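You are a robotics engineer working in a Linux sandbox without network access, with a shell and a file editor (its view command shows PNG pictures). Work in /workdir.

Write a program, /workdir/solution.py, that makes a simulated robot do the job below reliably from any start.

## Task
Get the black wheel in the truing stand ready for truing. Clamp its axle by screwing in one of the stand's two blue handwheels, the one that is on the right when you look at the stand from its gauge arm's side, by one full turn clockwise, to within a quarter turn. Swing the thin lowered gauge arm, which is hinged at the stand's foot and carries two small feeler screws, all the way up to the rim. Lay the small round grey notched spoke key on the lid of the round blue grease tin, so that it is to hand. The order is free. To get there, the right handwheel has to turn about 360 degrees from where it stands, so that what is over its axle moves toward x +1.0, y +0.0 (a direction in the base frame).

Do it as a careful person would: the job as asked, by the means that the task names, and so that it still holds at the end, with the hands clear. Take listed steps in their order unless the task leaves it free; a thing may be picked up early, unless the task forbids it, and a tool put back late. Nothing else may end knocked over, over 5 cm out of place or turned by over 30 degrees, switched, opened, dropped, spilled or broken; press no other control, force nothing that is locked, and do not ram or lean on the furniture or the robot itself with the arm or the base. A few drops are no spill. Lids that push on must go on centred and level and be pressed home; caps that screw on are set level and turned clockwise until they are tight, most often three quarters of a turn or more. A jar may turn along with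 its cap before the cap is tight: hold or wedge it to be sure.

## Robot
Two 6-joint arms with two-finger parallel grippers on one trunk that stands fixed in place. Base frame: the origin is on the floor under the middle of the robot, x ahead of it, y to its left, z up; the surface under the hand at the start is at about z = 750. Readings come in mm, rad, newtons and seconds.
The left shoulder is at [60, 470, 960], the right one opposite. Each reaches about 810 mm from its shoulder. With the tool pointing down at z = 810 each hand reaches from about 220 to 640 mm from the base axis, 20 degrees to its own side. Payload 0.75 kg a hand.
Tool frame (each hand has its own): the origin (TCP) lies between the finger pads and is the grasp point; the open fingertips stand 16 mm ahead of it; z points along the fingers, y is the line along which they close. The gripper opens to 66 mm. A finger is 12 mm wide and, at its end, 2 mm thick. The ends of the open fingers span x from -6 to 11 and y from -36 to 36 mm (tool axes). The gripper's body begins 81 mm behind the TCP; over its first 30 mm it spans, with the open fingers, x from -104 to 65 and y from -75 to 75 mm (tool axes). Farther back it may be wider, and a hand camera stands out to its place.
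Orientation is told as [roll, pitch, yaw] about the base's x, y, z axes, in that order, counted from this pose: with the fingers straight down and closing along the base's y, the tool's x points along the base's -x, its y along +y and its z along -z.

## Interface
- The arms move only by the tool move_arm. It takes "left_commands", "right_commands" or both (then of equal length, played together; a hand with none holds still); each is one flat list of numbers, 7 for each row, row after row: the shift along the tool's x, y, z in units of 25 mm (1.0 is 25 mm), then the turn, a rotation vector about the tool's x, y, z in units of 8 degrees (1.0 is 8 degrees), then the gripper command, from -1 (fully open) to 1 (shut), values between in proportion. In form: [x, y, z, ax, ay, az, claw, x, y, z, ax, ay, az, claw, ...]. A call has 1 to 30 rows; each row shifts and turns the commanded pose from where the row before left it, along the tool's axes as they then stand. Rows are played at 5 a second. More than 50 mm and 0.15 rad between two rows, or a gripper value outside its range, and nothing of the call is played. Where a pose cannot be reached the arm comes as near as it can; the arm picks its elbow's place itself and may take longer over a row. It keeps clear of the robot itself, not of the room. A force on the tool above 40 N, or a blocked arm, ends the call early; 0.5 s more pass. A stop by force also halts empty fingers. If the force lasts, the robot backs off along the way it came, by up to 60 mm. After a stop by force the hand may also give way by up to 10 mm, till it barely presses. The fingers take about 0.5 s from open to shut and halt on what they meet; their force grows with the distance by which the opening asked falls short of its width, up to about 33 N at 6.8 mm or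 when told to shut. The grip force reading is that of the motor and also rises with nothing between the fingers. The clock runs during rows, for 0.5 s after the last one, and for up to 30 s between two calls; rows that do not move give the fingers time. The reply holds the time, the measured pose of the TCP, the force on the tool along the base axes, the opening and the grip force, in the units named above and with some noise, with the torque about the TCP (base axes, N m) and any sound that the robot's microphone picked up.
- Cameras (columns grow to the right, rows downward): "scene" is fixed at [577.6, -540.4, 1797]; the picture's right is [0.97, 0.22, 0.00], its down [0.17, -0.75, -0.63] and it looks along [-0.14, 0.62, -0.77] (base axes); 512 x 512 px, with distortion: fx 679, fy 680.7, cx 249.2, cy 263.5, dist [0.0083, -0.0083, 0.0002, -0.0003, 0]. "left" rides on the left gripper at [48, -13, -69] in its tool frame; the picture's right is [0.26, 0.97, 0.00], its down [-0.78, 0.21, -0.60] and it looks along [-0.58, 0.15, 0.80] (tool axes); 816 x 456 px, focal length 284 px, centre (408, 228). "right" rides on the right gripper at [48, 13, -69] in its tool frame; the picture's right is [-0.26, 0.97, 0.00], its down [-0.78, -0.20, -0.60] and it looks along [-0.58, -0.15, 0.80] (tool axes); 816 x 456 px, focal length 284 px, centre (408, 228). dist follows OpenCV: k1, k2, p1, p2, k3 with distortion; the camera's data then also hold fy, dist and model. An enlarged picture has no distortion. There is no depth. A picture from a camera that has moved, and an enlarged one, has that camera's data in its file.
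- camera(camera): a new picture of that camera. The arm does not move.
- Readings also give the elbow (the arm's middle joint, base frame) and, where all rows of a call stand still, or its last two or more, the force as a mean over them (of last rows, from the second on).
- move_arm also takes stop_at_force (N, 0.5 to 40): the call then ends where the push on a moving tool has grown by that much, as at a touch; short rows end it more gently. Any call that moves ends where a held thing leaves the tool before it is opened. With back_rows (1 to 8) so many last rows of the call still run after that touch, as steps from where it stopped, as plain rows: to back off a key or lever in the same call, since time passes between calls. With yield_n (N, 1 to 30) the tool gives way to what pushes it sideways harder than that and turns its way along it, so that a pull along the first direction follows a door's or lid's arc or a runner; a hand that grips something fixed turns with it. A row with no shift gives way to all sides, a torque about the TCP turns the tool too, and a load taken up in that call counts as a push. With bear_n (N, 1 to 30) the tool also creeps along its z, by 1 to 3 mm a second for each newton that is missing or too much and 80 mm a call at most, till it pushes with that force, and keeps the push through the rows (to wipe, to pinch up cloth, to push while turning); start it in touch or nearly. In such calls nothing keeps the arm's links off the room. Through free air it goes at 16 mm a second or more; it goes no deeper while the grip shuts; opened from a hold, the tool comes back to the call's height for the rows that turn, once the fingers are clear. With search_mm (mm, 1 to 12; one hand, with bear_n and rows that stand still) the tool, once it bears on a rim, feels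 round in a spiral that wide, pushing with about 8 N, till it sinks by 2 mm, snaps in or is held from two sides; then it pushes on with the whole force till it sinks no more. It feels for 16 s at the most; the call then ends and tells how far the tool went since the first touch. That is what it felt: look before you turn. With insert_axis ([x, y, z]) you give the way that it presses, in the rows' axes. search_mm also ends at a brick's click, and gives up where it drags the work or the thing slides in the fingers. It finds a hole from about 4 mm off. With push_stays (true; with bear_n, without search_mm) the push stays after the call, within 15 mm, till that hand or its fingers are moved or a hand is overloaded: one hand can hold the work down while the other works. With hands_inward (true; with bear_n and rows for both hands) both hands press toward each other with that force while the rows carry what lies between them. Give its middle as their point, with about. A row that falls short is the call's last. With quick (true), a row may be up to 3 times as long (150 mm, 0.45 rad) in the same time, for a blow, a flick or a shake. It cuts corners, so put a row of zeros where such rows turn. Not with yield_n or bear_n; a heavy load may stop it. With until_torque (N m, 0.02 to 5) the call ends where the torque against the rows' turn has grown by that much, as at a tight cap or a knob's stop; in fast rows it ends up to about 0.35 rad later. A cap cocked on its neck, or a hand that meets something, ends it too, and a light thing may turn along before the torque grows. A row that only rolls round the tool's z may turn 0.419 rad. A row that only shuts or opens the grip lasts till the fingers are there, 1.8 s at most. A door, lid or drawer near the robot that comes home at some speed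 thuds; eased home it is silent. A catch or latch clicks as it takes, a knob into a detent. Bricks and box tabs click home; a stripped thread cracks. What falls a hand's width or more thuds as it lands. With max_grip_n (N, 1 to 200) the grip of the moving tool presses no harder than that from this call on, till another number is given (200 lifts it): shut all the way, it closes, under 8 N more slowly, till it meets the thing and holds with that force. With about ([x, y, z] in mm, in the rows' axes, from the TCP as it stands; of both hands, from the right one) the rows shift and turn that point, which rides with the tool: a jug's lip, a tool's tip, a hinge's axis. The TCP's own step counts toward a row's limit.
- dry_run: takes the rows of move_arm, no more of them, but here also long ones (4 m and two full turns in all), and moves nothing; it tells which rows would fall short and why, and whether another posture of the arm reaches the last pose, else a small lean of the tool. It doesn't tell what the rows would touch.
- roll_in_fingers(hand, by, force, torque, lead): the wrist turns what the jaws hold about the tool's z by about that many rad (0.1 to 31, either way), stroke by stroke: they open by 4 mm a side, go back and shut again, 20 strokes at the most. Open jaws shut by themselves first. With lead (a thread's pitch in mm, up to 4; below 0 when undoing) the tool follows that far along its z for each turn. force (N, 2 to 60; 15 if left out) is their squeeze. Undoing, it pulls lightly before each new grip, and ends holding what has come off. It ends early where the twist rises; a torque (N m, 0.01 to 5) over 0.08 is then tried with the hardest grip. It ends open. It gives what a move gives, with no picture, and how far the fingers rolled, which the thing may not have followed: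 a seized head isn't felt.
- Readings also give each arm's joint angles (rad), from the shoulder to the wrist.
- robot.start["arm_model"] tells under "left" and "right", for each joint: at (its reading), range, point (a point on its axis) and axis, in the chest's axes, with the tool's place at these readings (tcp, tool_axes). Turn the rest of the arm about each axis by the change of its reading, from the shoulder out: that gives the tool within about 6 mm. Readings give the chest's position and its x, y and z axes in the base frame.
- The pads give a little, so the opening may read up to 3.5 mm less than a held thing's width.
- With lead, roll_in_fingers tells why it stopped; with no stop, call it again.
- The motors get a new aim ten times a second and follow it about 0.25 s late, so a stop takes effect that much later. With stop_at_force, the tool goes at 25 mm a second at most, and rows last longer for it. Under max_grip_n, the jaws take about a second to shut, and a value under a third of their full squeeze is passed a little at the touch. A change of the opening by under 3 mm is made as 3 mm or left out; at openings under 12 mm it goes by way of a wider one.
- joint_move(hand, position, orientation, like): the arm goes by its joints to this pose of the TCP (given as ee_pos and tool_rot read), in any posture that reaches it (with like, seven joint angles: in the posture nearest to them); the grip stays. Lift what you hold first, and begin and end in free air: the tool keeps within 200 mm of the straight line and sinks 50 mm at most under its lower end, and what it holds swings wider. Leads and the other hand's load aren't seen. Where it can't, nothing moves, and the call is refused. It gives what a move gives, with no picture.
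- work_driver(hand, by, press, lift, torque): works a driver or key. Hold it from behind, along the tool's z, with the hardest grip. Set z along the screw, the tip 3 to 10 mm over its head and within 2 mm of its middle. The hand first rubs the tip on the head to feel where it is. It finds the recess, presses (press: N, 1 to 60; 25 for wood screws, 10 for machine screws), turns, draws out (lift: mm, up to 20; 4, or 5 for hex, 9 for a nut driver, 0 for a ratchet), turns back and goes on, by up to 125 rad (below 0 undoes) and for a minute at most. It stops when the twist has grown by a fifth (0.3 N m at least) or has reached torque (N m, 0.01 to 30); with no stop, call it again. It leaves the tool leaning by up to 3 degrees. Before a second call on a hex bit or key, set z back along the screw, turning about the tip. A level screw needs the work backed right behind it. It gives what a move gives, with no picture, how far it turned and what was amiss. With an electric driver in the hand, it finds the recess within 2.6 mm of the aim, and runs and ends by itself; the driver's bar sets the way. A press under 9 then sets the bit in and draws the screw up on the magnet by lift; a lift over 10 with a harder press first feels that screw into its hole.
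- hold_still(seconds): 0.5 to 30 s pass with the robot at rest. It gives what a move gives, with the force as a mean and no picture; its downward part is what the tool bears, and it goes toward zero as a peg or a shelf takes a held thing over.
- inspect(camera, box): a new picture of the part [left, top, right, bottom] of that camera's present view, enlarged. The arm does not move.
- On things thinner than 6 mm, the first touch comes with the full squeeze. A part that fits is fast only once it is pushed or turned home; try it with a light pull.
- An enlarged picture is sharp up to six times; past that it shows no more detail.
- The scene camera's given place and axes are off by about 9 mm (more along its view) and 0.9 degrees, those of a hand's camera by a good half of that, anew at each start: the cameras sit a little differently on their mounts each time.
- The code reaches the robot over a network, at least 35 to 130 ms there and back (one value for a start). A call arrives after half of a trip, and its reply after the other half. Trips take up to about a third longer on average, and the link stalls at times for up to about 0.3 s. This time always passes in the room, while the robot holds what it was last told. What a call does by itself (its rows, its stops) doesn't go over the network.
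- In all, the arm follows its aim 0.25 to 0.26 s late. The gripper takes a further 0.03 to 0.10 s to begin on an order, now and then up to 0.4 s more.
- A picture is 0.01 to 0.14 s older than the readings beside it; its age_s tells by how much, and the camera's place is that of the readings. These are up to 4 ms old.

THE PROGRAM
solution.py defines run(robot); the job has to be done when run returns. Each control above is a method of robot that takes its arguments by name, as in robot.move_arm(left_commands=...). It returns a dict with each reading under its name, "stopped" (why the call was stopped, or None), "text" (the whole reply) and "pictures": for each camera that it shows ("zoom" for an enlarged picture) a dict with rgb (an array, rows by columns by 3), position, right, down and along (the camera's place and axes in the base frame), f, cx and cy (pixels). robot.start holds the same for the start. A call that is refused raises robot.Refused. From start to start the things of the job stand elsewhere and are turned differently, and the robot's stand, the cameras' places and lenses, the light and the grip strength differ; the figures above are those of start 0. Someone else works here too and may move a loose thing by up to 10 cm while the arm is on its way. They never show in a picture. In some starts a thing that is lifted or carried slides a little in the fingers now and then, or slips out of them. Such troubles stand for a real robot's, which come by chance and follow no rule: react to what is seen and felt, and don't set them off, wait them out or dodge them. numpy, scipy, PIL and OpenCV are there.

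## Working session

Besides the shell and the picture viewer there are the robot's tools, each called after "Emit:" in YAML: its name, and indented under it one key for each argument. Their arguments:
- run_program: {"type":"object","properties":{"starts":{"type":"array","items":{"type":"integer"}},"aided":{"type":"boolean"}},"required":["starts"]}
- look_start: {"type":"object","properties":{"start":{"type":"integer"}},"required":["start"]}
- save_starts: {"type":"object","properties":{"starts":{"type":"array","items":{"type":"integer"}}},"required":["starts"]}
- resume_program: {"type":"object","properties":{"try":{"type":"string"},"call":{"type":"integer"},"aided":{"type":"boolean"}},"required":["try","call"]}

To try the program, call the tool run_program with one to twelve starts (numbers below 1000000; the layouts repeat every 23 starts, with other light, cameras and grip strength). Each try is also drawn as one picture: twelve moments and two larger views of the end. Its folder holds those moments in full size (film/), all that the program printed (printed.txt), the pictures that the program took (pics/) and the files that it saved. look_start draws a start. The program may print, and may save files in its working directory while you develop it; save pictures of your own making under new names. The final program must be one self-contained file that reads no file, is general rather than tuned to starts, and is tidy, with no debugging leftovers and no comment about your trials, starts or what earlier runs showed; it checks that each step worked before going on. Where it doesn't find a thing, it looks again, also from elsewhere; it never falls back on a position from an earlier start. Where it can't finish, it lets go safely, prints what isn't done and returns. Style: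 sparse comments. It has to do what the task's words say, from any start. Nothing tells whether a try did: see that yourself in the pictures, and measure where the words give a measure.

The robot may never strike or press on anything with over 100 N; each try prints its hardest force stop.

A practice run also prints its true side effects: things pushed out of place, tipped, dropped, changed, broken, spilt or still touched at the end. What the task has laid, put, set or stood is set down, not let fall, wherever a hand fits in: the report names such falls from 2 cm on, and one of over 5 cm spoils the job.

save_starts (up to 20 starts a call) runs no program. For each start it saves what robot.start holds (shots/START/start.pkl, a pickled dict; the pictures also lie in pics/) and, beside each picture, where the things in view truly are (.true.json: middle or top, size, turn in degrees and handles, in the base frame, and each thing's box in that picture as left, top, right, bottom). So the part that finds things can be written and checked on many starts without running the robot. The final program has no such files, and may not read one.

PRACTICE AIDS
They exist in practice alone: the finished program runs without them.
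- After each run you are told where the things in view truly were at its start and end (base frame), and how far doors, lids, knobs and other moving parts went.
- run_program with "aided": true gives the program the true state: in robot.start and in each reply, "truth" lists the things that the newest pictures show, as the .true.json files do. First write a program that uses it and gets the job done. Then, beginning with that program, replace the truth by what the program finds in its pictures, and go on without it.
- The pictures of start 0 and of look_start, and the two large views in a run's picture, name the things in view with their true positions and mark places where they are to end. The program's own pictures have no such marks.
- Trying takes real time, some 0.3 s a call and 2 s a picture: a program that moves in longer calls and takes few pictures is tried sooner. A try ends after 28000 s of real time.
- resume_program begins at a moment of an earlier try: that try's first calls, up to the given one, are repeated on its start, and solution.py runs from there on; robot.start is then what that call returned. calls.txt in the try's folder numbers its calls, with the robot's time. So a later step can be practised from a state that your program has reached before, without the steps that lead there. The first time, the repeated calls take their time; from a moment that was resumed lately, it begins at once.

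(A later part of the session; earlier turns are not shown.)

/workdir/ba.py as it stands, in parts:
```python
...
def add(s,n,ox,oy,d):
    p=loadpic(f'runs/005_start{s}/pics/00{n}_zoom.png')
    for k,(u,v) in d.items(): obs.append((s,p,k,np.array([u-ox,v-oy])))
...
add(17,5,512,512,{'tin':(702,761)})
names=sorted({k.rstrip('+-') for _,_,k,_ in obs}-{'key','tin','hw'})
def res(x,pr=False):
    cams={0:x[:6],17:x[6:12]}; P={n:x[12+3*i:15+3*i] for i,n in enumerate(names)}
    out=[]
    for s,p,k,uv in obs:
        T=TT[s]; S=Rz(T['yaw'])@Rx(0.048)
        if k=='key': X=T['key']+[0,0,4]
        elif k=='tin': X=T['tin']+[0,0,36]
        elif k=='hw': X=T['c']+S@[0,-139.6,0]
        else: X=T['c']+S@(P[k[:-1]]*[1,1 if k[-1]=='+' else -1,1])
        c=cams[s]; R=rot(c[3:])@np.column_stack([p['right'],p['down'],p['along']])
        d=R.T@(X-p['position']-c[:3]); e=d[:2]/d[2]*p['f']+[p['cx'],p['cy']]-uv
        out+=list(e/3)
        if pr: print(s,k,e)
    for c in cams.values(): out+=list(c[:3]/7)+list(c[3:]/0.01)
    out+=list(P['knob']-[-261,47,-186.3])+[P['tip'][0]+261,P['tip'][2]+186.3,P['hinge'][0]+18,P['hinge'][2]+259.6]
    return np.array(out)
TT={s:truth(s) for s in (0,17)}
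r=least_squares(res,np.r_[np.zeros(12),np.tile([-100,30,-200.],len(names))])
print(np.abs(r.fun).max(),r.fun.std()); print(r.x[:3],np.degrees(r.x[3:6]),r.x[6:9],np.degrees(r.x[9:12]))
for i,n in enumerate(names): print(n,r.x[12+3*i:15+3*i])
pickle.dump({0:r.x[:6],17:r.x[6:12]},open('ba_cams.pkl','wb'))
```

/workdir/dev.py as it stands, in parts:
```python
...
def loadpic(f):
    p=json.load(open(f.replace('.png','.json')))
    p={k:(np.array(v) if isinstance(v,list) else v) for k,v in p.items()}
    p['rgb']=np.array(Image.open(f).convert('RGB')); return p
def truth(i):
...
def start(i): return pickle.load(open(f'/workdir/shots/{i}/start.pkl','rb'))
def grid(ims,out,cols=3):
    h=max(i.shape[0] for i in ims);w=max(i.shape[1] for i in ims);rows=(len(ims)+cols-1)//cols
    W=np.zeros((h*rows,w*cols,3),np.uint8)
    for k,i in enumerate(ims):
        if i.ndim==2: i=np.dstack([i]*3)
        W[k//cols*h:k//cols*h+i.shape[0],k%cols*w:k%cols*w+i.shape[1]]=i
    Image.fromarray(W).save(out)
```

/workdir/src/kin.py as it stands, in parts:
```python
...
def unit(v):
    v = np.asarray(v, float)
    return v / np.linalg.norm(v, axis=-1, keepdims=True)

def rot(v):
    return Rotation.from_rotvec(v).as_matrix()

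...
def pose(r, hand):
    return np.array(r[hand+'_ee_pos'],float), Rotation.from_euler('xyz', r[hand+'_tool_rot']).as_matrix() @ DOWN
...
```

View /workdir/pics/m.png

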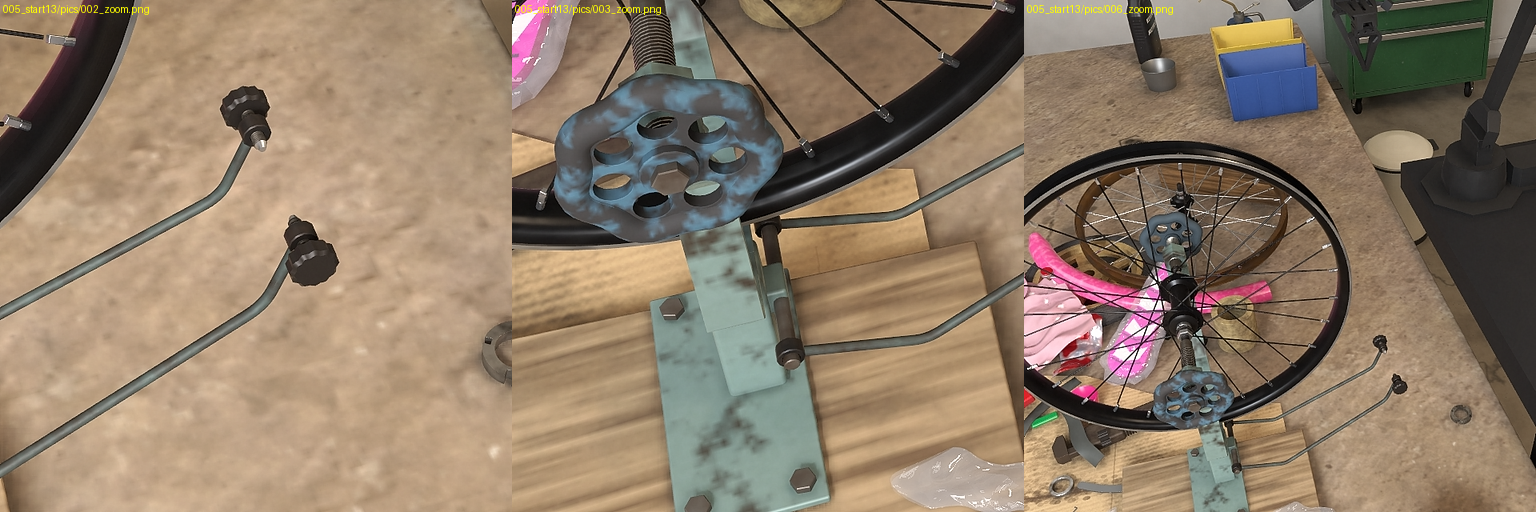

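```bash
cd /workdir; python3 - <<'E'
s=open('ba.py').read()
s=s.replace("names=sorted","""add(13,2,0,0,{'knob-':(245,104),'collar-':(255,130),'tip-':(263,150),'b2-':(216,201),'knob+':(313,262),'collar+':(301,234),'tip+':(292,216),'b2+':(266,304)})
add(13,3,512,0,{'b1-':(903,213),'b1+':(925,339),'hinge+':(790,351),'hinge-':(768,229),'boltf-':(672,307),'boltn+':(804,479),'boltf+':(698,505),'platef-':(650,299),'platen+':(831,497),'boardn-':(976,241),'lhw':(668,162)})
add(13,6,1024,0,{'key':(1461,412),'hw':(1171,238)})
obs=[(s,p,(k[:-1]+{'+':'L','-':'R'}[k[-1]]+'+' if k[:4] in('bolt','plat','boar') else k),uv) for s,p,k,uv in obs]
names=sorted""").replace("'hw'})\ndef","'hw','lhw'})\ndef")
s=s.replace("cams={0:x[:6],17:x[6:12]}","cams={0:x[:6],17:x[6:12],13:x[12:18]}").replace("x[12+3*i:15+3*i]","x[18+3*i:21+3*i]").replace("np.zeros(12)","np.zeros(18)").replace("for s in (0,17)","for s in (0,17,13)")
s=s.replace("        else: X=","        elif k=='lhw': X=T['c']+S@[0,153.7,0]\n        else: X=").replace("{0:r.x[:6],","{13:r.x[12:18],0:r.x[:6],").replace("np.degrees(r.x[9:12]))","np.degrees(r.x[9:12]),r.x[12:15],np.degrees(r.x[15:18]))")
open('ba.py','w').write(s)
E
python3 ba.py
```

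```text
6.35872942684576 1.6767173345218171
[  3.39 -10.63  26.12] [-0.86  0.57 -1.37] [ 23.71  20.58 -11.46] [-1.24  0.56 -2.43] [ 6.24 -2.29 -2.18] [-1.08 -0.85 -1.57]
b1 [ -84.78   42.3  -287.38]
b2 [-241.91   34.92 -223.62]
boardnR [-125.78  -42.58 -326.33]
boltfL [  43.35   78.92 -321.69]
boltfR [  40.63  -41.53 -311.07]
boltnL [  -8.79   79.89 -323.47]
boltnR [ -12.37  -40.35 -314.37]
collar [-261.77   33.81 -185.07]
hinge [ -17.88   44.44 -261.04]
knob [-261.49   48.87 -185.27]
platefL [ 4508.65 -1354.45 -4959.27]
platefR [  52.06  -53.65 -314.12]
platenL [ -19.76   90.89 -329.24]
platenR [ -24.42  -50.25 -319.87]
tip [-261.56   21.63 -186.16]
```

```bash
cd /workdir; cat >> ba.py <<'E'
for (s,p,k,uv),e in zip(obs,r.fun[:2*len(obs)].reshape(-1,2)*3):
    if np.abs(e).max()>5: print(s,k,e)
E
python3 ba.py | tail -n +18;  sed -i "s/^names=sorted.*/names=sorted({k.rstrip('+-') for _,_,k,_ in obs}-{'key','tin','hw','lhw'})/" ba.py; grep -n "names=" ba.py
```

```text
0 key [ 8.14 -7.77]
0 b1- [ 2.56 15.91]
0 hinge- [ 1.02 19.08]
0 hw [ -4.34 -13.1 ]
0 hinge+ [-1.85  8.09]
0 tin [ -9.04 -11.55]
17 b1+ [12.74 -1.2 ]
17 hinge+ [14.4 -8.4]
17 b1+ [ 7.91 -3.  ]
17 hw [-16.    10.62]
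17 key [-7.02  7.63]
17 tin [-8.59 -2.7 ]
13 b2+ [-2.78  6.06]
13 b1- [-6.67  2.47]
13 hinge+ [ 0.44 -5.85]
13 hinge- [ -3.77 -15.23]
13 hw [-2.39  7.1 ]
20:names=sorted({k.rstrip('+-') for _,_,k,_ in obs}-{'key','tin','hw','lhw'})
```

```bash
cd /workdir; sed -i "s/in('bolt','plat','boar')/in('bolt','plat','boar','hing','b1+','b1-','b2+','b2-')/; s/P\['hinge'\]\[0\]+18,P\['hinge'\]\[2\]+259.6/P['hingeL'][0]+18,P['hingeL'][2]+259.6,P['hingeR'][0]+18,P['hingeR'][2]+259.6,P['platefL'][2]-P['platenL'][2]/" ba.py; python3 ba.py
```

```text
2.3627879755230197 0.6793379896235143
[  0.14 -14.42   6.12] [ 0.19 -0.4  -0.05] [ 11.17 -15.44  -9.82] [ 0.31  0.09 -0.88] [  2.73 -12.49   8.56] [ 0.04 -0.24 -0.41]
b1L [ -83.82   54.41 -283.5 ]
b1R [ -87.33  -29.28 -281.66]
b2L [-241.87   34.45 -222.72]
b2R [-239.42  -34.26 -225.28]
boardnR [-123.93  -34.49 -325.49]
boltfL [  41.14   91.66 -316.94]
boltfR [  40.93  -28.72 -310.82]
boltnL [ -10.67   91.1  -319.05]
boltnR [ -11.2   -29.58 -312.38]
collar [-260.57   33.41 -185.45]
hingeL [ -18.2    59.27 -259.44]
hingeR [ -18.21  -23.77 -260.02]
knob [-260.58   48.45 -185.48]
platefL [  52.64  102.83 -324.56]
platefR [  52.55  -40.35 -314.01]
platenL [ -21.86  101.89 -324.56]
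platenR [ -22.85  -39.6  -318.21]
tip [-260.64   21.38 -186.37]
17 hw [-3.98  5.04]
17 tin [-1.25 -7.09]
```

```bash
cd /workdir
cat > src/vision.py <<'E'
import cv2
import numpy as np
from kin import *


class View:
    """A picture with its camera; R holds the picture's right, down and along as columns."""

    def __init__(self, picture):
        self.rgb = np.ascontiguousarray(picture["rgb"])
        self.h, self.w = self.rgb.shape[:2]
        self.p = np.array(picture["position"], float)
        axes = np.column_stack([picture["right"], picture["down"], picture["along"]])
        self.R = Rotation.from_matrix(axes).as_matrix()
        self.f = np.array([picture["f"], picture.get("fy") or picture["f"]], float)
        self.c = np.array([picture["cx"], picture["cy"]], float)
        self.k = picture.get("dist")
        self.free = np.ones((self.h, self.w), bool)
        tone = np.sqrt(self.rgb.astype(np.float32) + 4)
        tone *= 11 / np.percentile(tone, 75)
        grey = tone.mean(2)
        self.tone = np.dstack([grey, 1.5 * (tone[..., 0] - tone[..., 2]), 2.5 * (tone[..., 1] - grey)])

    def distortion(self, xy):
        if self.k is None:
            return 1.0
        r2 = np.minimum((xy ** 2).sum(-1, keepdims=True), 2)
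        return 1 + r2 * (self.k[0] + r2 * self.k[1])

    def pixels(self, local):
        xy = local[..., :2] / np.maximum(local[..., 2:], 1)
        return xy * self.distortion(xy) * self.f + self.c

    def project(self, points):
        return self.pixels((np.asarray(points) - self.p) @ self.R)

    def ray(self, uv):
        xy = (np.asarray(uv, float) - self.c) / self.f
        xy = xy / self.distortion(xy)
        return unit(np.concatenate([xy, np.ones_like(xy[..., :1])], -1) @ self.R.T)

    def on_level(self, uv, z):
        d = self.ray(uv)
        return self.p + d * (z - self.p[2]) / np.minimum(d[..., 2:], -1e-3)

    def sees(self, uv):
        u, v = uv[..., 0], uv[..., 1]
        inside = (u > 2) & (u < self.w - 3) & (v > 2) & (v < self.h - 3)
        return inside & self.free[np.clip(v, 0, self.h - 1).astype(int), np.clip(u, 0, self.w - 1).astype(int)]

    def edge_maps(self, spread):
        """For 16 directions: how near a dark-to-light (or, less, any) edge of that direction is."""
        smooth = cv2.GaussianBlur(self.tone, (0, 0), 0.9)
        gx, gy = (cv2.Sobel(smooth, -1, a, 1 - a, scale=1 / 8) for a in (1, 0))
        power = (gx ** 2 + gy ** 2).sum(2)
        size = 2 * int(spread) + 1
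        disc = cv2.getStructuringElement(cv2.MORPH_ELLIPSE, (size, size))
        maps = []
        for a in np.arange(16) * np.pi / 8:
            g = gx * np.float32(np.cos(a)) + gy * np.float32(np.sin(a))
            along = (g ** 2).sum(2)
            e = along / (along + 0.12) * (along / (power + 1e-6)) ** 4 * np.where(g[..., 0] > 0, 1, 0.45)
            e = cv2.dilate(e.astype(np.float32) * self.free, disc)
            maps.append(cv2.GaussianBlur(e, (0, 0), max(0.6, 0.6 * spread)))
        maps = np.array(maps)
        maps -= 0.8 * maps.mean(0)
        return maps * self.free


def sample(image, uv):
    uv = np.asarray(uv, np.float32)
    flat = uv.reshape(-1, uv.shape[-2], 2)
    out = cv2.remap(image, flat[..., 0], flat[..., 1], cv2.INTER_LINEAR, borderMode=cv2.BORDER_REPLICATE)
    return out.reshape(uv.shape[:-1] + image.shape[2:])


class Shape:
    """Short pieces of swept convex sections, whose outlines are matched to edges."""

    CORNERS = 6

    def __init__(self, centre, tangent, section=None, radius=0.0, weight=1.0, outward=None):
        n = len(centre)
        self.centre, self.tangent = np.array(centre, float), unit(tangent) * np.ones((n, 1))
        section = np.zeros((n, 1, 3)) if section is None else np.asarray(section, float) * np.ones((n, 1, 1))
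        self.section = section[:, np.arange(self.CORNERS) % section.shape[1]]
        self.radius, self.weight = radius * np.ones(n), weight * np.ones(n)
        self.outward = np.zeros((n, 3)) if outward is None else outward * np.ones((n, 1))

    def __add__(self, other):
        both = object.__new__(Shape)
        both.__dict__ = {k: np.concatenate([v, other.__dict__[k]]) for k, v in self.__dict__.items()}
        return both

    def placed(self, R, t):
        out = object.__new__(Shape)
        out.__dict__ = {k: v @ R.T if v.ndim > 1 else v for k, v in self.__dict__.items()}
        out.centre = out.centre + t
        return out

    def outline(self, eye):
        """Outline points seen from eye, with their tangents, outward normals and weights."""
        across = unit(np.cross(self.tangent, self.centre - eye) + 1e-9)
        parts = []
        for n in (across, -across):
            corner = np.einsum("ikj,ij->ik", self.section, n).argmax(1)
            points = self.centre + self.section[np.arange(len(n)), corner] + self.radius[:, None] * n
            keep = (self.outward * n).sum(1) >= 0
            parts.append((points[keep], self.tangent[keep], n[keep], self.weight[keep]))
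        return [np.concatenate(x) for x in zip(*parts)]


def bar(path, step, **kind):
    centre, tangent = [], []
    path = np.array(path, float)
    for a, b in zip(path, path[1:]):
        n = max(1, round(np.linalg.norm(b - a) / step))
        centre += [a + (b - a) * (i + 0.5) / n for i in range(n)]
        tangent += [b - a] * n
    return Shape(centre, tangent, **kind)


def ring(middle, axis, radius, count, profile=((0, 0),), thickness=0.0, weight=1.0, side=0):
    """profile lists (radial, axial) corners; side keeps only the outer (1) or inner (-1) outline."""
    axis = unit(axis)
    a = unit(np.cross(axis, [0.6, 0, 0.8] if abs(axis[1]) > 0.5 else [0, 1, 0]))
    angle = (np.arange(count) + 0.5) * 2 * np.pi / count
    out = np.outer(np.cos(angle), a) + np.outer(np.sin(angle), np.cross(axis, a))
    section = np.stack([r * out + h * axis for r, h in profile], 1)
    return Shape(middle + radius * out, np.cross(axis, out), section, thickness, weight, side * out)


def image_outline(view, shape):
    """The outline in the picture: 3D points, pixels, pixel normals and weights of what is in sight."""
    points, tangent, normal, weight = shape.outline(view.p)
    uv = view.project(points)
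    t = unit(view.project(points + tangent) - uv + 1e-9)
    n = np.column_stack([t[:, 1], -t[:, 0]])
    n *= np.sign(((view.project(points + normal) - uv) * n).sum(1, keepdims=True))
    ahead = (points - view.p) @ view.R[:, 2] > 25
    return points[ahead], uv[ahead], n[ahead], weight[ahead]


def direction_bins(n):
    return np.round(np.arctan2(n[..., 1], n[..., 0]) * 8 / np.pi).astype(int) % 16


def map_score(maps, bins, uv, weight):
    h, w = maps.shape[1:]
    u, v = (uv[..., 0] + 0.5).astype(int), (uv[..., 1] + 0.5).astype(int)
    inside = (u >= 0) & (u < w) & (v >= 0) & (v < h)
    return (maps[bins, np.clip(v, 0, h - 1), np.clip(u, 0, w - 1)] * inside) @ weight


def edge_strength(view, uv, n, reach):
    """Edge strength (0 to 1) at offsets along each normal."""
    offsets = np.arange(-reach - 1, reach + 1.01, 0.5)
    t = np.column_stack([-n[:, 1], n[:, 0]])
    line = uv[:, None] + offsets[:, None] * n[:, None]
    profile = sum(sample(view.tone, line + s * t[:, None]) for s in (-2, -1, 0, 1, 2)) / 5
    g = (profile[:, 4:] - profile[:, :-4]) / 2
    power = (g ** 2).sum(2)
    peak = power / (cv2.dilate(power, np.ones((1, 5))) + 1e-6)
    return offsets[2:-2], power / (power + 0.1) * peak ** 3 * np.where(g[..., 0] > 0, 1, 0.5)


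def fit_edges(view, shape_at, x, sigma, widths=(4, 3, 2, 1.5, 1, 1), prior=None):
    """Adjusts x until the outline of shape_at(x) lies on edges. Gives x and the share that does."""
    x, sigma = np.array(x, float), np.array(sigma, float)
    prior = x.copy() if prior is None else prior
    for width in widths:
        points, uv, n, weight = image_outline(view, shape_at(x))
        weight = weight * view.sees(uv)
        if weight.sum() < 5:
            return x, 0.0
        offsets, strength = edge_strength(view, uv, n, int(2.5 * width) + 1)
        belief = strength * np.exp(-0.5 * (offsets / width) ** 2)
        total = belief.sum(1)
        shift = belief @ offsets / (total + 1e-6)
        J = shape_at.jacobian(view, x, points, n)
        w = weight * total / (total + 0.6) / (1 + width ** 2)
        H = J.T @ (J * w[:, None]) + np.diag(sigma ** -2)
        x = x + np.linalg.solve(H, J.T @ (w * shift) + (prior - x) / sigma ** 2)
    return x, edge_support(view, shape_at(x))[0]


def edge_support(view, shape, width=1.2):
    """The share of the outline in sight that lies on an edge, and the share that is in sight."""
    _, uv, n, weight = image_outline(view, shape)
    seen = weight * view.sees(uv)
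    if seen.sum() < 5:
        return 0.0, 0.0
    offsets, strength = edge_strength(view, uv, n, 3)
    best = (strength * np.exp(-0.5 * (offsets / width) ** 2)).max(1)
    return best @ seen / seen.sum(), seen.sum() / weight.sum()


class Rigid:
    """A shape shifted by x[:3] and turned by the rotation vector x[3:] about a pivot."""

    def __init__(self, shape, pivot):
        self.shape, self.pivot = shape, np.array(pivot, float)

    def motion(self, x):
        R = rot(x[3:6])
        return R, self.pivot - R @ self.pivot + R @ x[:3]

    def __call__(self, x):
        return self.shape.placed(*self.motion(x))

    def jacobian(self, view, x, points, n):
        uv = view.project(points)
        slope = np.column_stack([((view.project(points + e) - uv) * n).sum(1) for e in np.eye(3)])
        return np.hstack([slope, np.cross(points - self.pivot, slope)])


def search_rigid(view, body, sigma, count=20000, keep=6, spread=4):
    """The best fit of a rigid body within about 2.5 sigma of where it is given."""
    sigma = np.array(sigma, float)
    rng = np.random.default_rng(0)
    points, uv, n, weight = image_outline(view, body.shape)
    near = np.flatnonzero((np.abs(uv - [view.w / 2, view.h / 2]) < [view.w / 2 + 40, view.h / 2 + 40]).all(1))
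    if len(near) < 10:
        return np.zeros(6), 0.0
    near = rng.permutation(near)[:260]
    points, bins, weight = points[near] - body.pivot, direction_bins(n[near]), weight[near] / weight[near].sum()

    def score(maps, xs):
        out = []
        for part in np.array_split(xs, len(xs) // 2000 + 1):
            turn = rot(part[:, 3:]).transpose(0, 2, 1) @ view.R
            local = (points + part[:, None, :3]) @ turn + (body.pivot - view.p) @ view.R
            out.append(map_score(maps, bins, view.pixels(local.astype(np.float32)), weight))
        return np.concatenate(out) - 0.003 * ((xs / sigma) ** 2).sum(1)

    maps = view.edge_maps(spread)
    xs = rng.normal(size=(count, 6)) * sigma * 1.1
    xs = xs[np.argsort(-score(maps, xs))[:40]]
    for step, size in ((0.3, spread), (0.18, spread), (0.12, spread / 2), (0.06, spread / 2)):
        maps = maps if step != 0.12 else view.edge_maps(size)
        trials = xs[:, None] + rng.normal(size=(len(xs), 120, 6)) * sigma * step
        trials[:, 0] = xs
        scores = score(maps, trials.reshape(-1, 6)).reshape(len(xs), -1)
        xs = trials[np.arange(len(xs)), scores.argmax(1)][np.argsort(-scores.max(1))]
    fits = [fit_edges(view, body, x, sigma, prior=np.zeros(6)) for x in xs[:keep]]
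    return max(fits, key=lambda fit: fit[1] - 0.003 * ((fit[0] / sigma) ** 2).sum())
E
cat > src/model.py <<'E'
from vision import *
TABLE=750.0
AXLE_HEIGHT=348.4
LEAN=0.048
EX,EY,EZ=np.eye(3)
G=dict(Ro=209.,hw=15.5,side=8.,Ri=194.,hi=6.,HR=38.,HT=6.5,rod=2.6,knobr=11.,knobh=4.,lobe=2.,hole=7.,holeR=22.,LHR=38.)
HINGE=np.array([-18.,17,-260])
LOWERED=np.radians(30.2)
RODS={-1:np.array([[-18,-25,-260],[-86,-28,-282],[-241,-34,-224],[-261,-33.5,-186.]]),1:np.array([[-18,59,-260],[-85,54,-282],[-241,34,-224],[-261,33.5,-186.]])}
def rim_shape(g=G):
    prof=[(0,g['hw']),(0,-g['hw']),(-g['side'],g['hw']),(-g['side'],-g['hw']),(g['Ri']-g['Ro'],g['hi']),(g['Ri']-g['Ro'],-g['hi'])]
    return ring(np.zeros(3),EY,g['Ro'],72,prof)
def hand_shape(v,g=G):
    return ring(v*EY,EY,g['HR'],28,thickness=g['HT'],side=1)
def gauge_shape(lift=0,g=G):
    s=bar(RODS[1],14,radius=g['rod'])+bar(RODS[-1],14,radius=g['rod'])
    for k in (1,-1):
        s=s+ring(np.array([-261,48.5*k,-186]),EY,g['knobr'],10,[(0,g['knobh']),(0,-g['knobh'])],side=1)
    R=rot(lift*EY)
    return s.placed(R,HINGE-R@HINGE)
def stand_shape(lift=0,g=G):
    return rim_shape(g)+hand_shape(-139.6,g)+hand_shape(153.7,g)+gauge_shape(lift,g)
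def stand_axes(yaw): return rot(yaw*EZ)@rot(LEAN*EX)
E
cat >> dev.py <<'E'
def draw(view,shape,col=(0,255,0),im=None,k=1):
    from vision import image_outline
    if im is None: im=cv2.resize(view.rgb,None,fx=k,fy=k,interpolation=cv2.INTER_CUBIC)
    _,uv,n,w=image_outline(view,shape)
    for p,q in zip(uv,n):
        if np.abs(p).max()>3000: continue
        t=np.array([-q[1],q[0]])*2; p=(p+.5)*k-.5
        cv2.line(im,tuple(((p-t)*16).astype(int)),tuple(((p+t)*16).astype(int)),col,1,cv2.LINE_AA,4)
    return im
E
cat > t1.py <<'E'
from dev import *
from model import *
import time
cams=pickle.load(open('ba_cams.pkl','rb'))
ims=[]
for s,n in [(0,1),(0,2),(17,3),(17,6),(13,3),(13,6)]:
    v=View(loadpic(f'runs/005_start{s}/pics/00{n}_zoom.png')); v.p=v.p+cams[s][:3]; v.R=rot(cams[s][3:])@v.R
    T=truth(s); ims.append(draw(v,stand_shape().placed(stand_axes(T['yaw']),T['c'])))
grid(ims,'pics/m.png')
ims=[]
for f in ['007_right','023_left']:
    v=View(loadpic(f'runs/006_start0/pics/{f}.png')); T=truth(0)
    b=Rigid(stand_shape().placed(stand_axes(T['yaw']),T['c']),v.p); t=time.time()
    x,sc=search_rigid(v,b,[10]*3+[.05]*3); print(x[:3],np.degrees(x[3:]),sc,time.time()-t)
    ims.append(draw(v,b(x),im=draw(v,b.shape,(255,0,0))))
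grid(ims,'pics/m2.png',2)
E
python3 t1.py
```

```text
[-1.89 -5.27 -0.42] [ 0.08  0.08 -0.42] 0.46493389855310396 1.0998551845550537
[  7.03 -12.12   3.8 ] [-0.99 -2.72 -1.28] 0.5977797479763663 1.2002265453338623
```

View /workdir/pics/m.png

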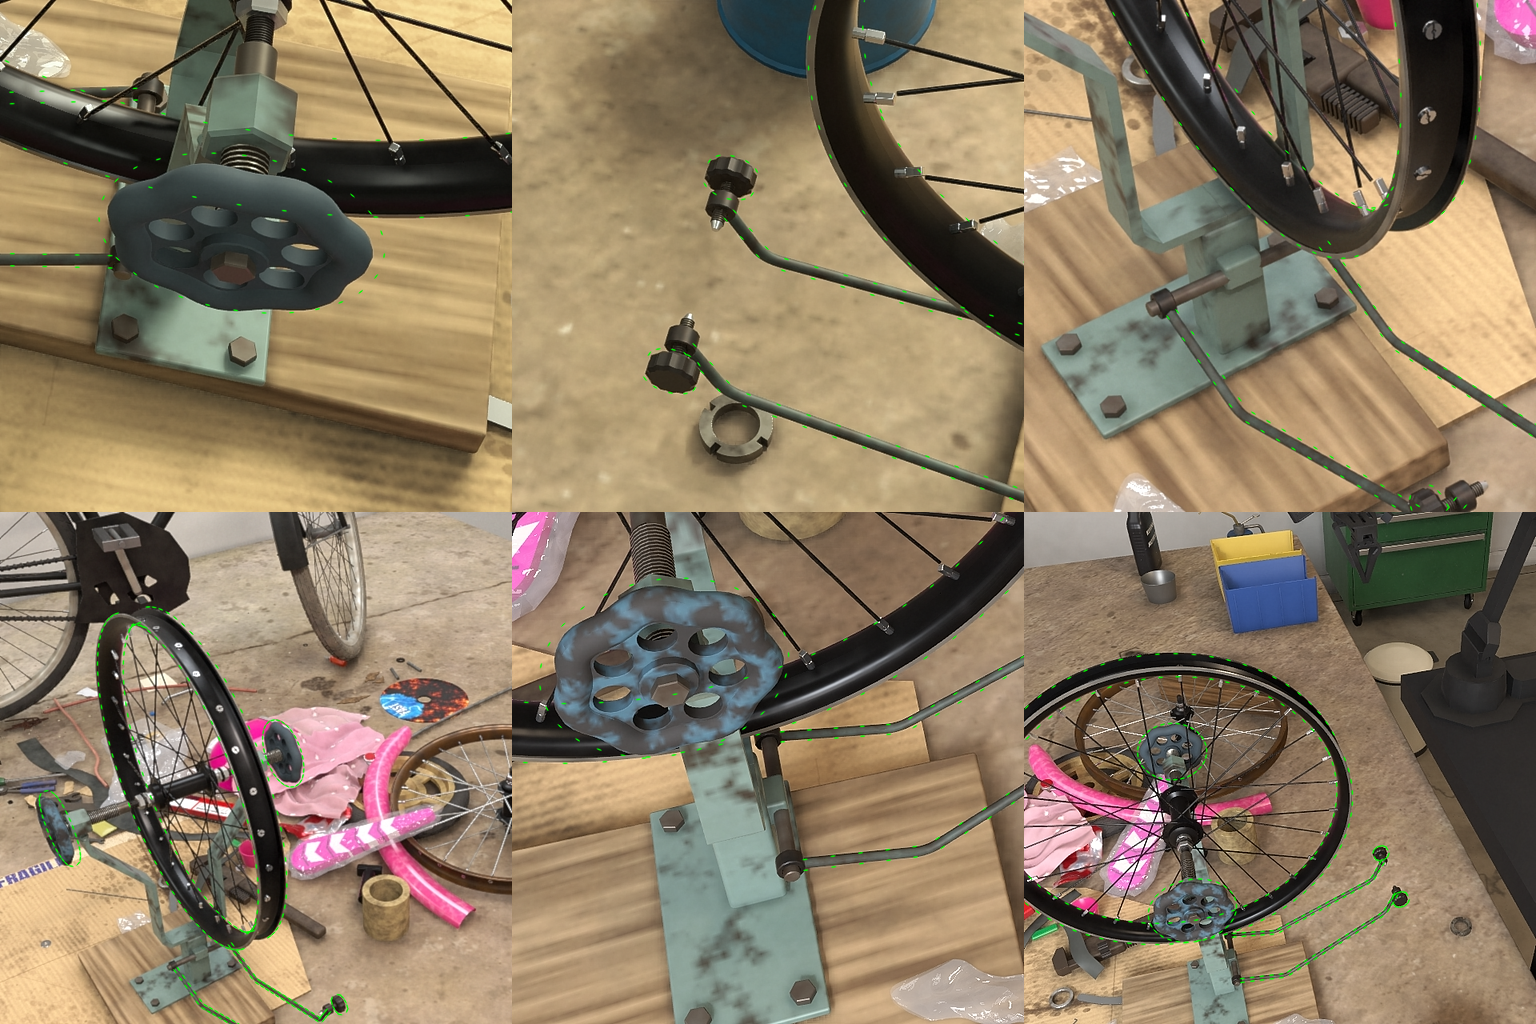

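View /workdir/pics/m2.png

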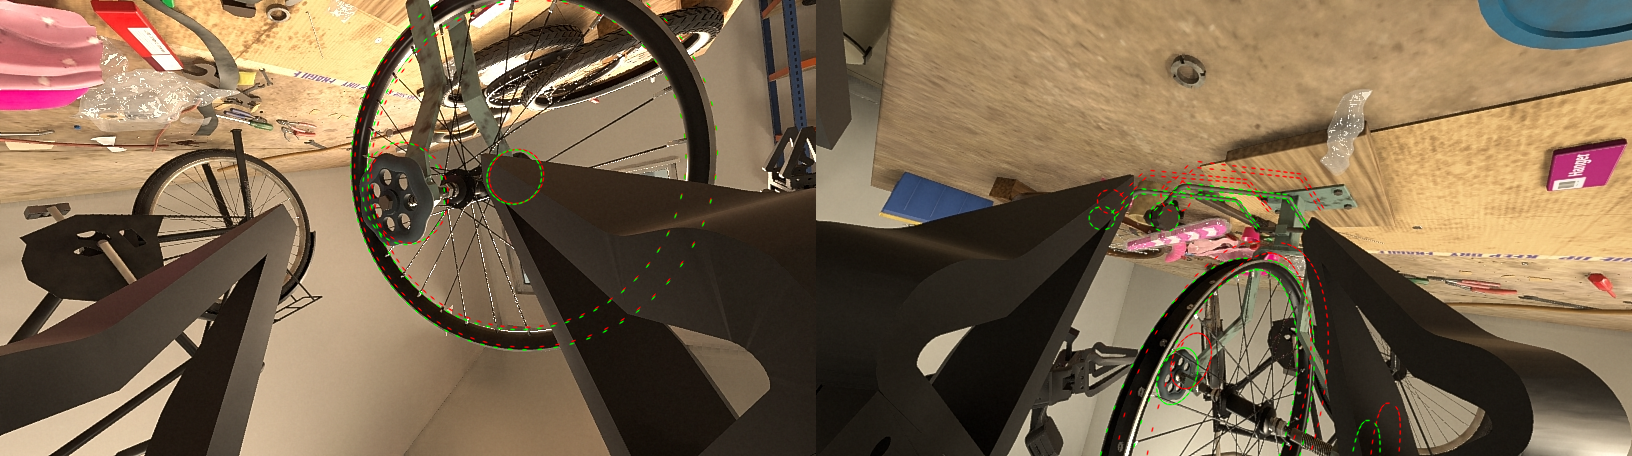

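```bash
cd /workdir; cat >> dev.py <<'E'
def joint_fit(items,g,keys,widths=(5,4,3,2,2,1.5,1.5,1,1),gs=3.):
    """items: dicts view, make(g,x)->shape, x, sigma"""
    from vision import image_outline,edge_strength
    g=dict(g); g0=dict(g); K=len(keys)
    for width in widths:
        N=K+sum(len(i['x']) for i in items); H=np.zeros((N,N)); b=np.zeros(N); o=K
        for it in items:
            v=it['view']; x=it['x']; P,uv,n,w=image_outline(v,it['make'](g,x)); w=w*v.sees(uv)
            def col(gg,xx,e):
                P2=image_outline(v,it['make'](gg,xx))[1]
                if len(P2)!=len(uv): return np.zeros(len(uv))
                d=((P2-uv)*n).sum(1)/e
                return np.where(np.abs(P2-uv).max(1)<1,d,0)
            J=np.zeros((len(uv),N))
            for k,key in enumerate(keys): J[:,k]=col({**g,key:g[key]+1e-3},x,1e-3)
            for k in range(len(x)):
                e=it['sigma'][k]*1e-4; xx=x.copy(); xx[k]+=e; J[:,o+k]=col(g,xx,e)
            wd=width*it.get('k',1)
            off,st=edge_strength(v,uv,n,int(2.5*wd)+1); be=st*np.exp(-.5*(off/wd)**2); tot=be.sum(1); sh=be@off/(tot+1e-6)
            ww=w*tot/(tot+.6)/(1+wd**2)
            H+=J.T@(J*ww[:,None]); b+=J.T@(ww*sh)
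            s=np.array(it['sigma'])**-2.; H[o:o+len(x),o:o+len(x)]+=np.diag(s); b[o:o+len(x)]+=s*(it.setdefault('x0',x.copy())-x); o+=len(x)
        H[:K,:K]+=np.eye(K)/gs**2; b[:K]+=np.array([g0[k]-g[k] for k in keys])/gs**2
        d=np.linalg.solve(H,b); o=K
        for k,key in enumerate(keys): g[key]+=d[k]
        for it in items: it['x']=it['x']+d[o:o+len(it['x'])]; o+=len(it['x'])
    sd=np.sqrt(np.diag(np.linalg.inv(H))[:K])
    print({k:(round(float(g[k]),1),round(float(s),2)) for k,s in zip(keys,sd)})
    return g
E
cat > t2.py <<'E'
from dev import *
from model import *
cams=pickle.load(open('ba_cams.pkl','rb'))
def V(s,n):
    v=View(loadpic(f'runs/005_start{s}/pics/00{n}_zoom.png')); v.p=v.p+cams[s][:3]; v.R=rot(cams[s][3:])@v.R; return v
items=[]
for s,n in [(0,2),(0,3),(0,5),(0,6),(17,3),(17,6),(13,2),(13,3),(13,6)]:
    v=V(s,n);T=truth(s)
    mk=lambda g,x,v=v,T=T: Rigid((rim_shape(g)+gauge_shape(0,g)).placed(stand_axes(T['yaw']),T['c']),v.p)(x)
    items.append(dict(view=v,make=mk,x=np.zeros(6),sigma=[2]*3+[.002]*3,k=1.5))
for f,x in [('007_right',[-1.89,-5.27,-0.42,0,0,-.007]),('023_left',[7,-12,3.8,-.017,-.047,-.022])]:
    v=View(loadpic(f'runs/006_start0/pics/{f}.png'));T=truth(0)
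    mk=lambda g,x,v=v,T=T: Rigid((rim_shape(g)+gauge_shape(0,g)).placed(stand_axes(T['yaw']),T['c']),v.p)(x)
    items.append(dict(view=v,make=mk,x=np.array(x,float),sigma=[10]*3+[.05]*3))
g=joint_fit(items,G,['Ro','hw','side','Ri','hi','rod','knobr','knobh'])
def hw(g,phase,eye_side=-1):
    th=(np.arange(56)+.5)*2*np.pi/56
    def C(th): r=g['HR']+g['lobe']*np.cos(7*(th-phase)); return np.column_stack([r*np.cos(th),0*th,r*np.sin(th)])
    s=Shape(C(th),C(th+.01)-C(th-.01),radius=g['HT'],outward=unit(C(th)))
    for k in range(7):
        a=phase+g['dph']/30+k*2*np.pi/7
        s=s+ring(np.array([g['holeR']*np.cos(a),eye_side*g['web'],g['holeR']*np.sin(a)]),EY,g['hole'],8,side=-1)
    return s
g.update(HR=34.5,HT=6.,lobe=1.5,hole=6.5,holeR=21.,web=3.,dph=0.)
items=[]
z=View(loadpic('runs/006_start0/pics/021_zoom.png'))
for v,s,vv,side in [(V(0,1),0,-139.6,-1),(V(17,1),17,-139.6,1),(V(13,3),13,153.7,1),(z,0,-139.6,-1)]:
    T=truth(s); S=stand_axes(0)
    best=None
    for ph in np.arange(0,.9,.15):
        b=Rigid(hw(g,ph,side).placed(S,T['c']+S@(vv*EY)),v.p)
        x,sc=search_rigid(v,b,[2]*3+[.002]*3 if v is not z else [6]*3+[.03]*3,count=4000,keep=2,spread=6)
        if best is None or sc>best[0]: best=(sc,ph,x)
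    print(best)
    mk=lambda g,x,v=v,T=T,vv=vv,side=side,S=S: Rigid(hw(g,x[6],side).placed(S,T['c']+S@(vv*EY)),v.p)(x[:6])
    items.append(dict(view=v,make=mk,x=np.r_[best[2],best[1]],sigma=([2]*3+[.002]*3 if v is not z else [6]*3+[.03]*3)+[.2],k=1.5))
g=joint_fit(items,g,['HR','HT','lobe','hole','holeR','web','dph'],widths=(4,4,3,3,3,2,2,2,1.5,1.5,1,1))
for it in items: print(it['x'])
ims=[draw(it['view'],it['make'](g,it['x'])) for it in items]
ims[3]=ims[3][:,200:712]
grid(ims,'pics/m.png',4)
E
python3 t2.py
```

```text
{'Ro': (209.1, 0.15), 'hw': (14.5, 0.15), 'side': (8.0, 0.28), 'Ri': (196.3, 0.19), 'hi': (9.4, 0.38), 'rod': (2.2, 0.06), 'knobr': (10.0, 0.28), 'knobh': (3.6, 0.32)}
(np.float64(0.4907143532404524), np.float64(0.3), array([-0.2 , -0.93, -0.48, -0.  ,  0.  , -0.  ]))
(np.float64(0.4838686533905409), np.float64(0.3), array([-0.91, -0.63,  1.05, -0.  ,  0.  ,  0.  ]))
(np.float64(0.3857821514887024), np.float64(0.75), array([-0.03,  0.73,  0.91,  0.  ,  0.  ,  0.  ]))
(np.float64(0.5277785254109996), np.float64(0.3), array([  1.93, -15.37,   5.06,  -0.02,   0.03,  -0.  ]))
{'HR': (34.1, 0.27), 'HT': (6.3, 0.19), 'lobe': (1.7, 0.09), 'hole': (7.1, 0.07), 'holeR': (21.6, 0.11), 'web': (3.0, 0.09), 'dph': (-0.0, 0.27)}
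[ 0.07 -0.76 -1.25 -0.    0.    0.    0.24]
[-0.61 -1.01  0.72 -0.    0.    0.    0.24]
[-0.33  1.61  2.26  0.    0.    0.    0.69]
[  2.08 -16.03   4.96  -0.02   0.03   0.     0.28]
```

View /workdir/pics/m.png

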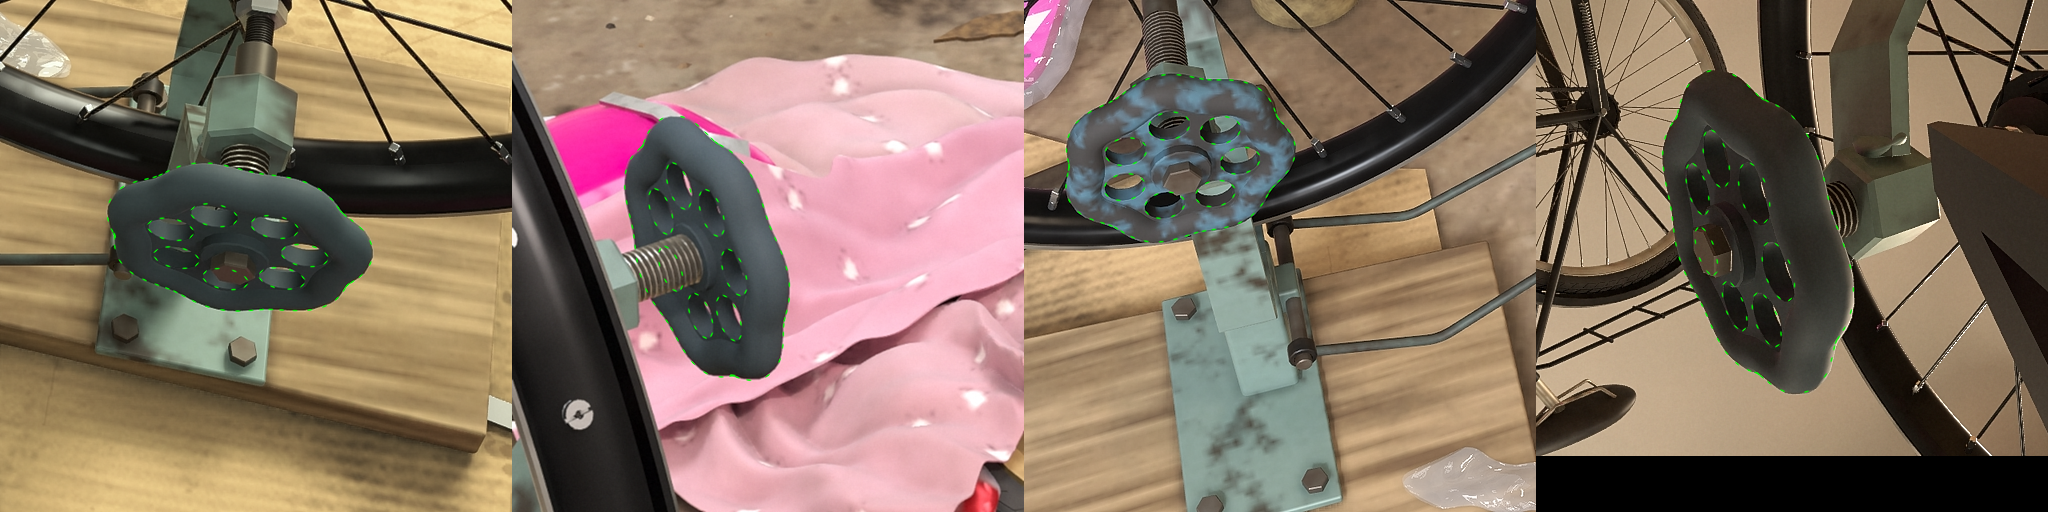

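```bash
cd /workdir
python3 - <<'E'
from dev import *
from vision import *
ims=[]
for i,h in [(6,'right'),(5,'left')]:
    im=start(i)['pictures'][h]['rgb'][120:420,150:650]
    im=(255*(im/255.)**.6).astype(np.uint8)
    im=cv2.resize(im,None,fx=2,fy=2,interpolation=cv2.INTER_CUBIC)
    for x in range(150,650,50): cv2.putText(im,str(x),((x-150)*2,12),0,.4,(255,255,0)); cv2.line(im,((x-150)*2,0),((x-150)*2,600),(0,200,200),1)
    for y in range(150,420,50): cv2.putText(im,str(y),(0,(y-120)*2),0,.4,(255,255,0)); cv2.line(im,(0,(y-120)*2),(1000,(y-120)*2),(0,200,200),1)
    ims.append(im)
grid(ims,'pics/m.png',2)
s=start(6); v=View(s['pictures']['right']); p,R=pose(s,'right')
print(R.T@v.R)
for P in [(6,33,16),(-6,33,16),(6,-33,16),(-6,-33,16),(11,36,0),(11,-36,0)]: print(P,v.project(p+R@np.array(P,float)))
E
```

```text
[[-0.26 -0.78 -0.58]
 [ 0.97 -0.21 -0.15]
 [-0.   -0.6   0.8 ]]
(6, 33, 16) [506.35 155.81]
(-6, 33, 16) [508.33 188.52]
(6, -33, 16) [313.83 201.82]
(-6, -33, 16) [328.15 228.46]
(11, 36, 0) [534.44 159.38]
(11, -36, 0) [282.59 218.24]
```

View /workdir/pics/m.png

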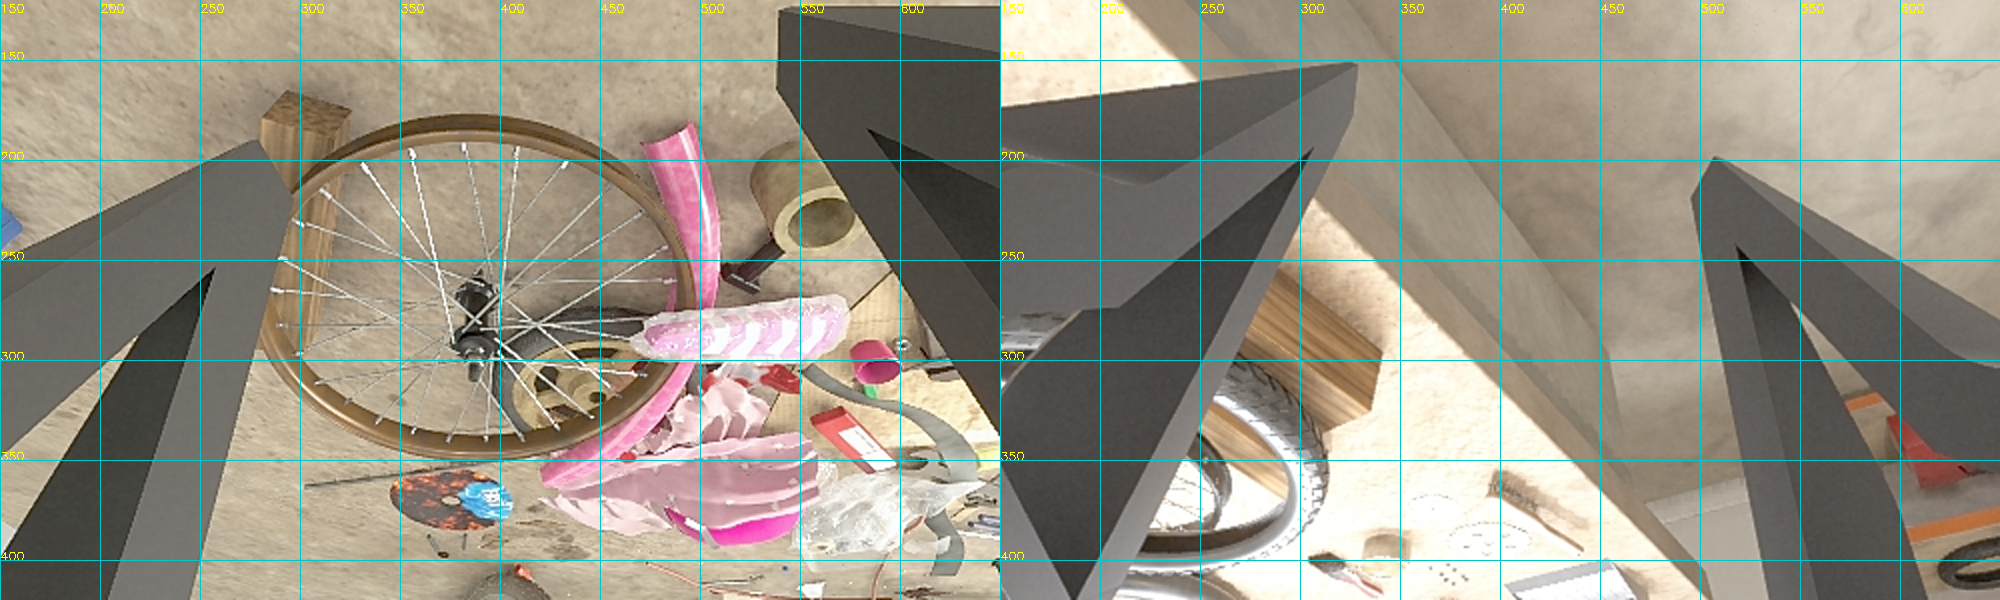

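```bash
cd /workdir; cat > t3.py <<'E'
from dev import *
from vision import *
from scipy.optimize import least_squares
def toolview(s,h):
    v=View(s['pictures'][h]); p,R=pose(s,h); v.p=R.T@(v.p-p); v.R=R.T@v.R; return v
L={(6,'right'):{1:[(539,124),(538,164),(650,123),(650,338)],-1:[(278,190),(296,217),(150,249),(245,420)]},
   (5,'left'):{-1:[(328,152),(326,176),(150,173),(198,420)],1:[(507,198),(496,220),(650,279),(531,420)]}}
VV={k:toolview(start(k[0]),k[1]) for k in L}
def res(x):
    T1=np.array([x[0],33,16]);T2=np.array([x[1],33,16]);A=np.array([x[2],x[3],-14]);B=np.array([x[4],x[5],-34]);out=[]
    for j,(k,d) in enumerate(L.items()):
        v=VV[k];t=x[6+3*j:9+3*j]
        for sg,pts in d.items():
            m=np.array([1,sg,1]);P=[v.project(q*m+t) for q in (T1,T2,A,B)];pts=np.array(pts,float)
            out+=list(P[0]-pts[0])+list(P[1]-pts[1])
            for a,b,c in((P[0],P[2],pts[2]),(P[1],P[3],pts[3])):
                u=unit(b-a); out.append((u[0]*(c-a)[1]-u[1]*(c-a)[0]))
        out+=list(t/8)
    return out
r=least_squares(res,[6,-6,12,40,-10,33,0,0,0,0,0,0]); print(r.x,np.abs(r.fun).max())
g=dict(x1=r.x[0],x2=r.x[1],xa=r.x[2],ya=r.x[3]-33,xb=r.x[4],yb=r.x[5]-33,y1=0.)
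def fingers(g,w=66):
    out=None
    for k in(1,-1):
        m=np.array([1,k,1]); h=w/2
        P=np.array([[g['xa'],h+g['ya'],-14],[g['x1'],h+g['y1'],16],[g['x2'],h,16],[g['xb'],h+g['yb'],-34]])*m
        for a,b,n,o in[(0,1,12,[1,0,.3]),(1,2,4,[0,0,1]),(2,3,16,[-1,-k,0])]:
            s=Shape(P[a]+np.outer((np.arange(n)+.5)/n,P[b]-P[a]),P[b]-P[a],outward=np.array(o,float))
            out=s if out is None else out+s
    return out
items=[]
for i in range(24):
    for h in('left','right'):
        v=toolview(start(i),h); b=Rigid(fingers(g),v.p)
        x,sc=search_rigid(v,b,[7,7,9,.006,.006,.006],count=10000,keep=3,spread=5)
        print(i,h,v.R.T@x[:3],np.degrees(x[3:]),round(sc,2))
        items.append(dict(view=v,make=lambda g,x,v=v:Rigid(fingers(g),v.p)(x),x=x,x0=np.zeros(6),sigma=[7,7,9,.006,.006,.006],sc=sc))
good=[i for i in items if i['sc']>.5]
g=joint_fit(good,g,list(g),widths=(3,3,2,2,1.5,1,1,1))
X=np.array([i['x'] for i in good]); print(len(good),X.mean(0),X.std(0),np.degrees(X[:,3:].std(0)))
print([round(edge_support(i['view'],i['make'](g,i['x']))[0],2) for i in items])
items.sort(key=lambda i:i['sc'])
grid([draw(i['view'],i['make'](g,i['x']))[100:440,150:660] for i in items[:4]],'pics/m.png',4)
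E
python3 t3.py | (head -14; tail -4)
```

```text
[ 13.78   4.17  19.11  49.33 -19.51  40.74   7.58   2.52 -19.36  -7.59   3.75   5.92] 2.577148408195228
0 left [-1.52 11.39 13.08] [0.3  0.1  0.17] 0.76
0 right [-8.18  6.35  0.52] [-0.44 -0.13 -0.41] 0.74
1 left [ 1.02 12.    1.84] [ 0.41 -0.03  0.26] 0.7
1 right [2.07 2.32 5.96] [-0.29  0.12 -0.37] 0.84
2 left [-6.89  7.81  5.86] [ 0.53  0.02 -0.04] 0.72
2 right [ -7.57   7.61 -13.51] [-0.65 -0.12 -0.05] 0.73
3 left [-6.44  3.94  5.41] [0.3  0.05 0.33] 0.8
3 right [4.02 2.94 2.44] [-0.39  0.09 -0.2 ] 0.85
4 left [ -1.9    5.21 -10.06] [0.51 0.08 0.26] 0.75
4 right [-1.06 -0.   -4.87] [-0.25 -0.34 -0.34] 0.84
5 left [ 3.04  2.73 10.81] [0.12 0.06 0.57] 0.73
5 right [-2.24  6.93  5.8 ] [-0.2   0.08 -0.37] 0.75
6 left [-7.89  5.62  0.25] [0.23 0.12 0.04] 0.84
```

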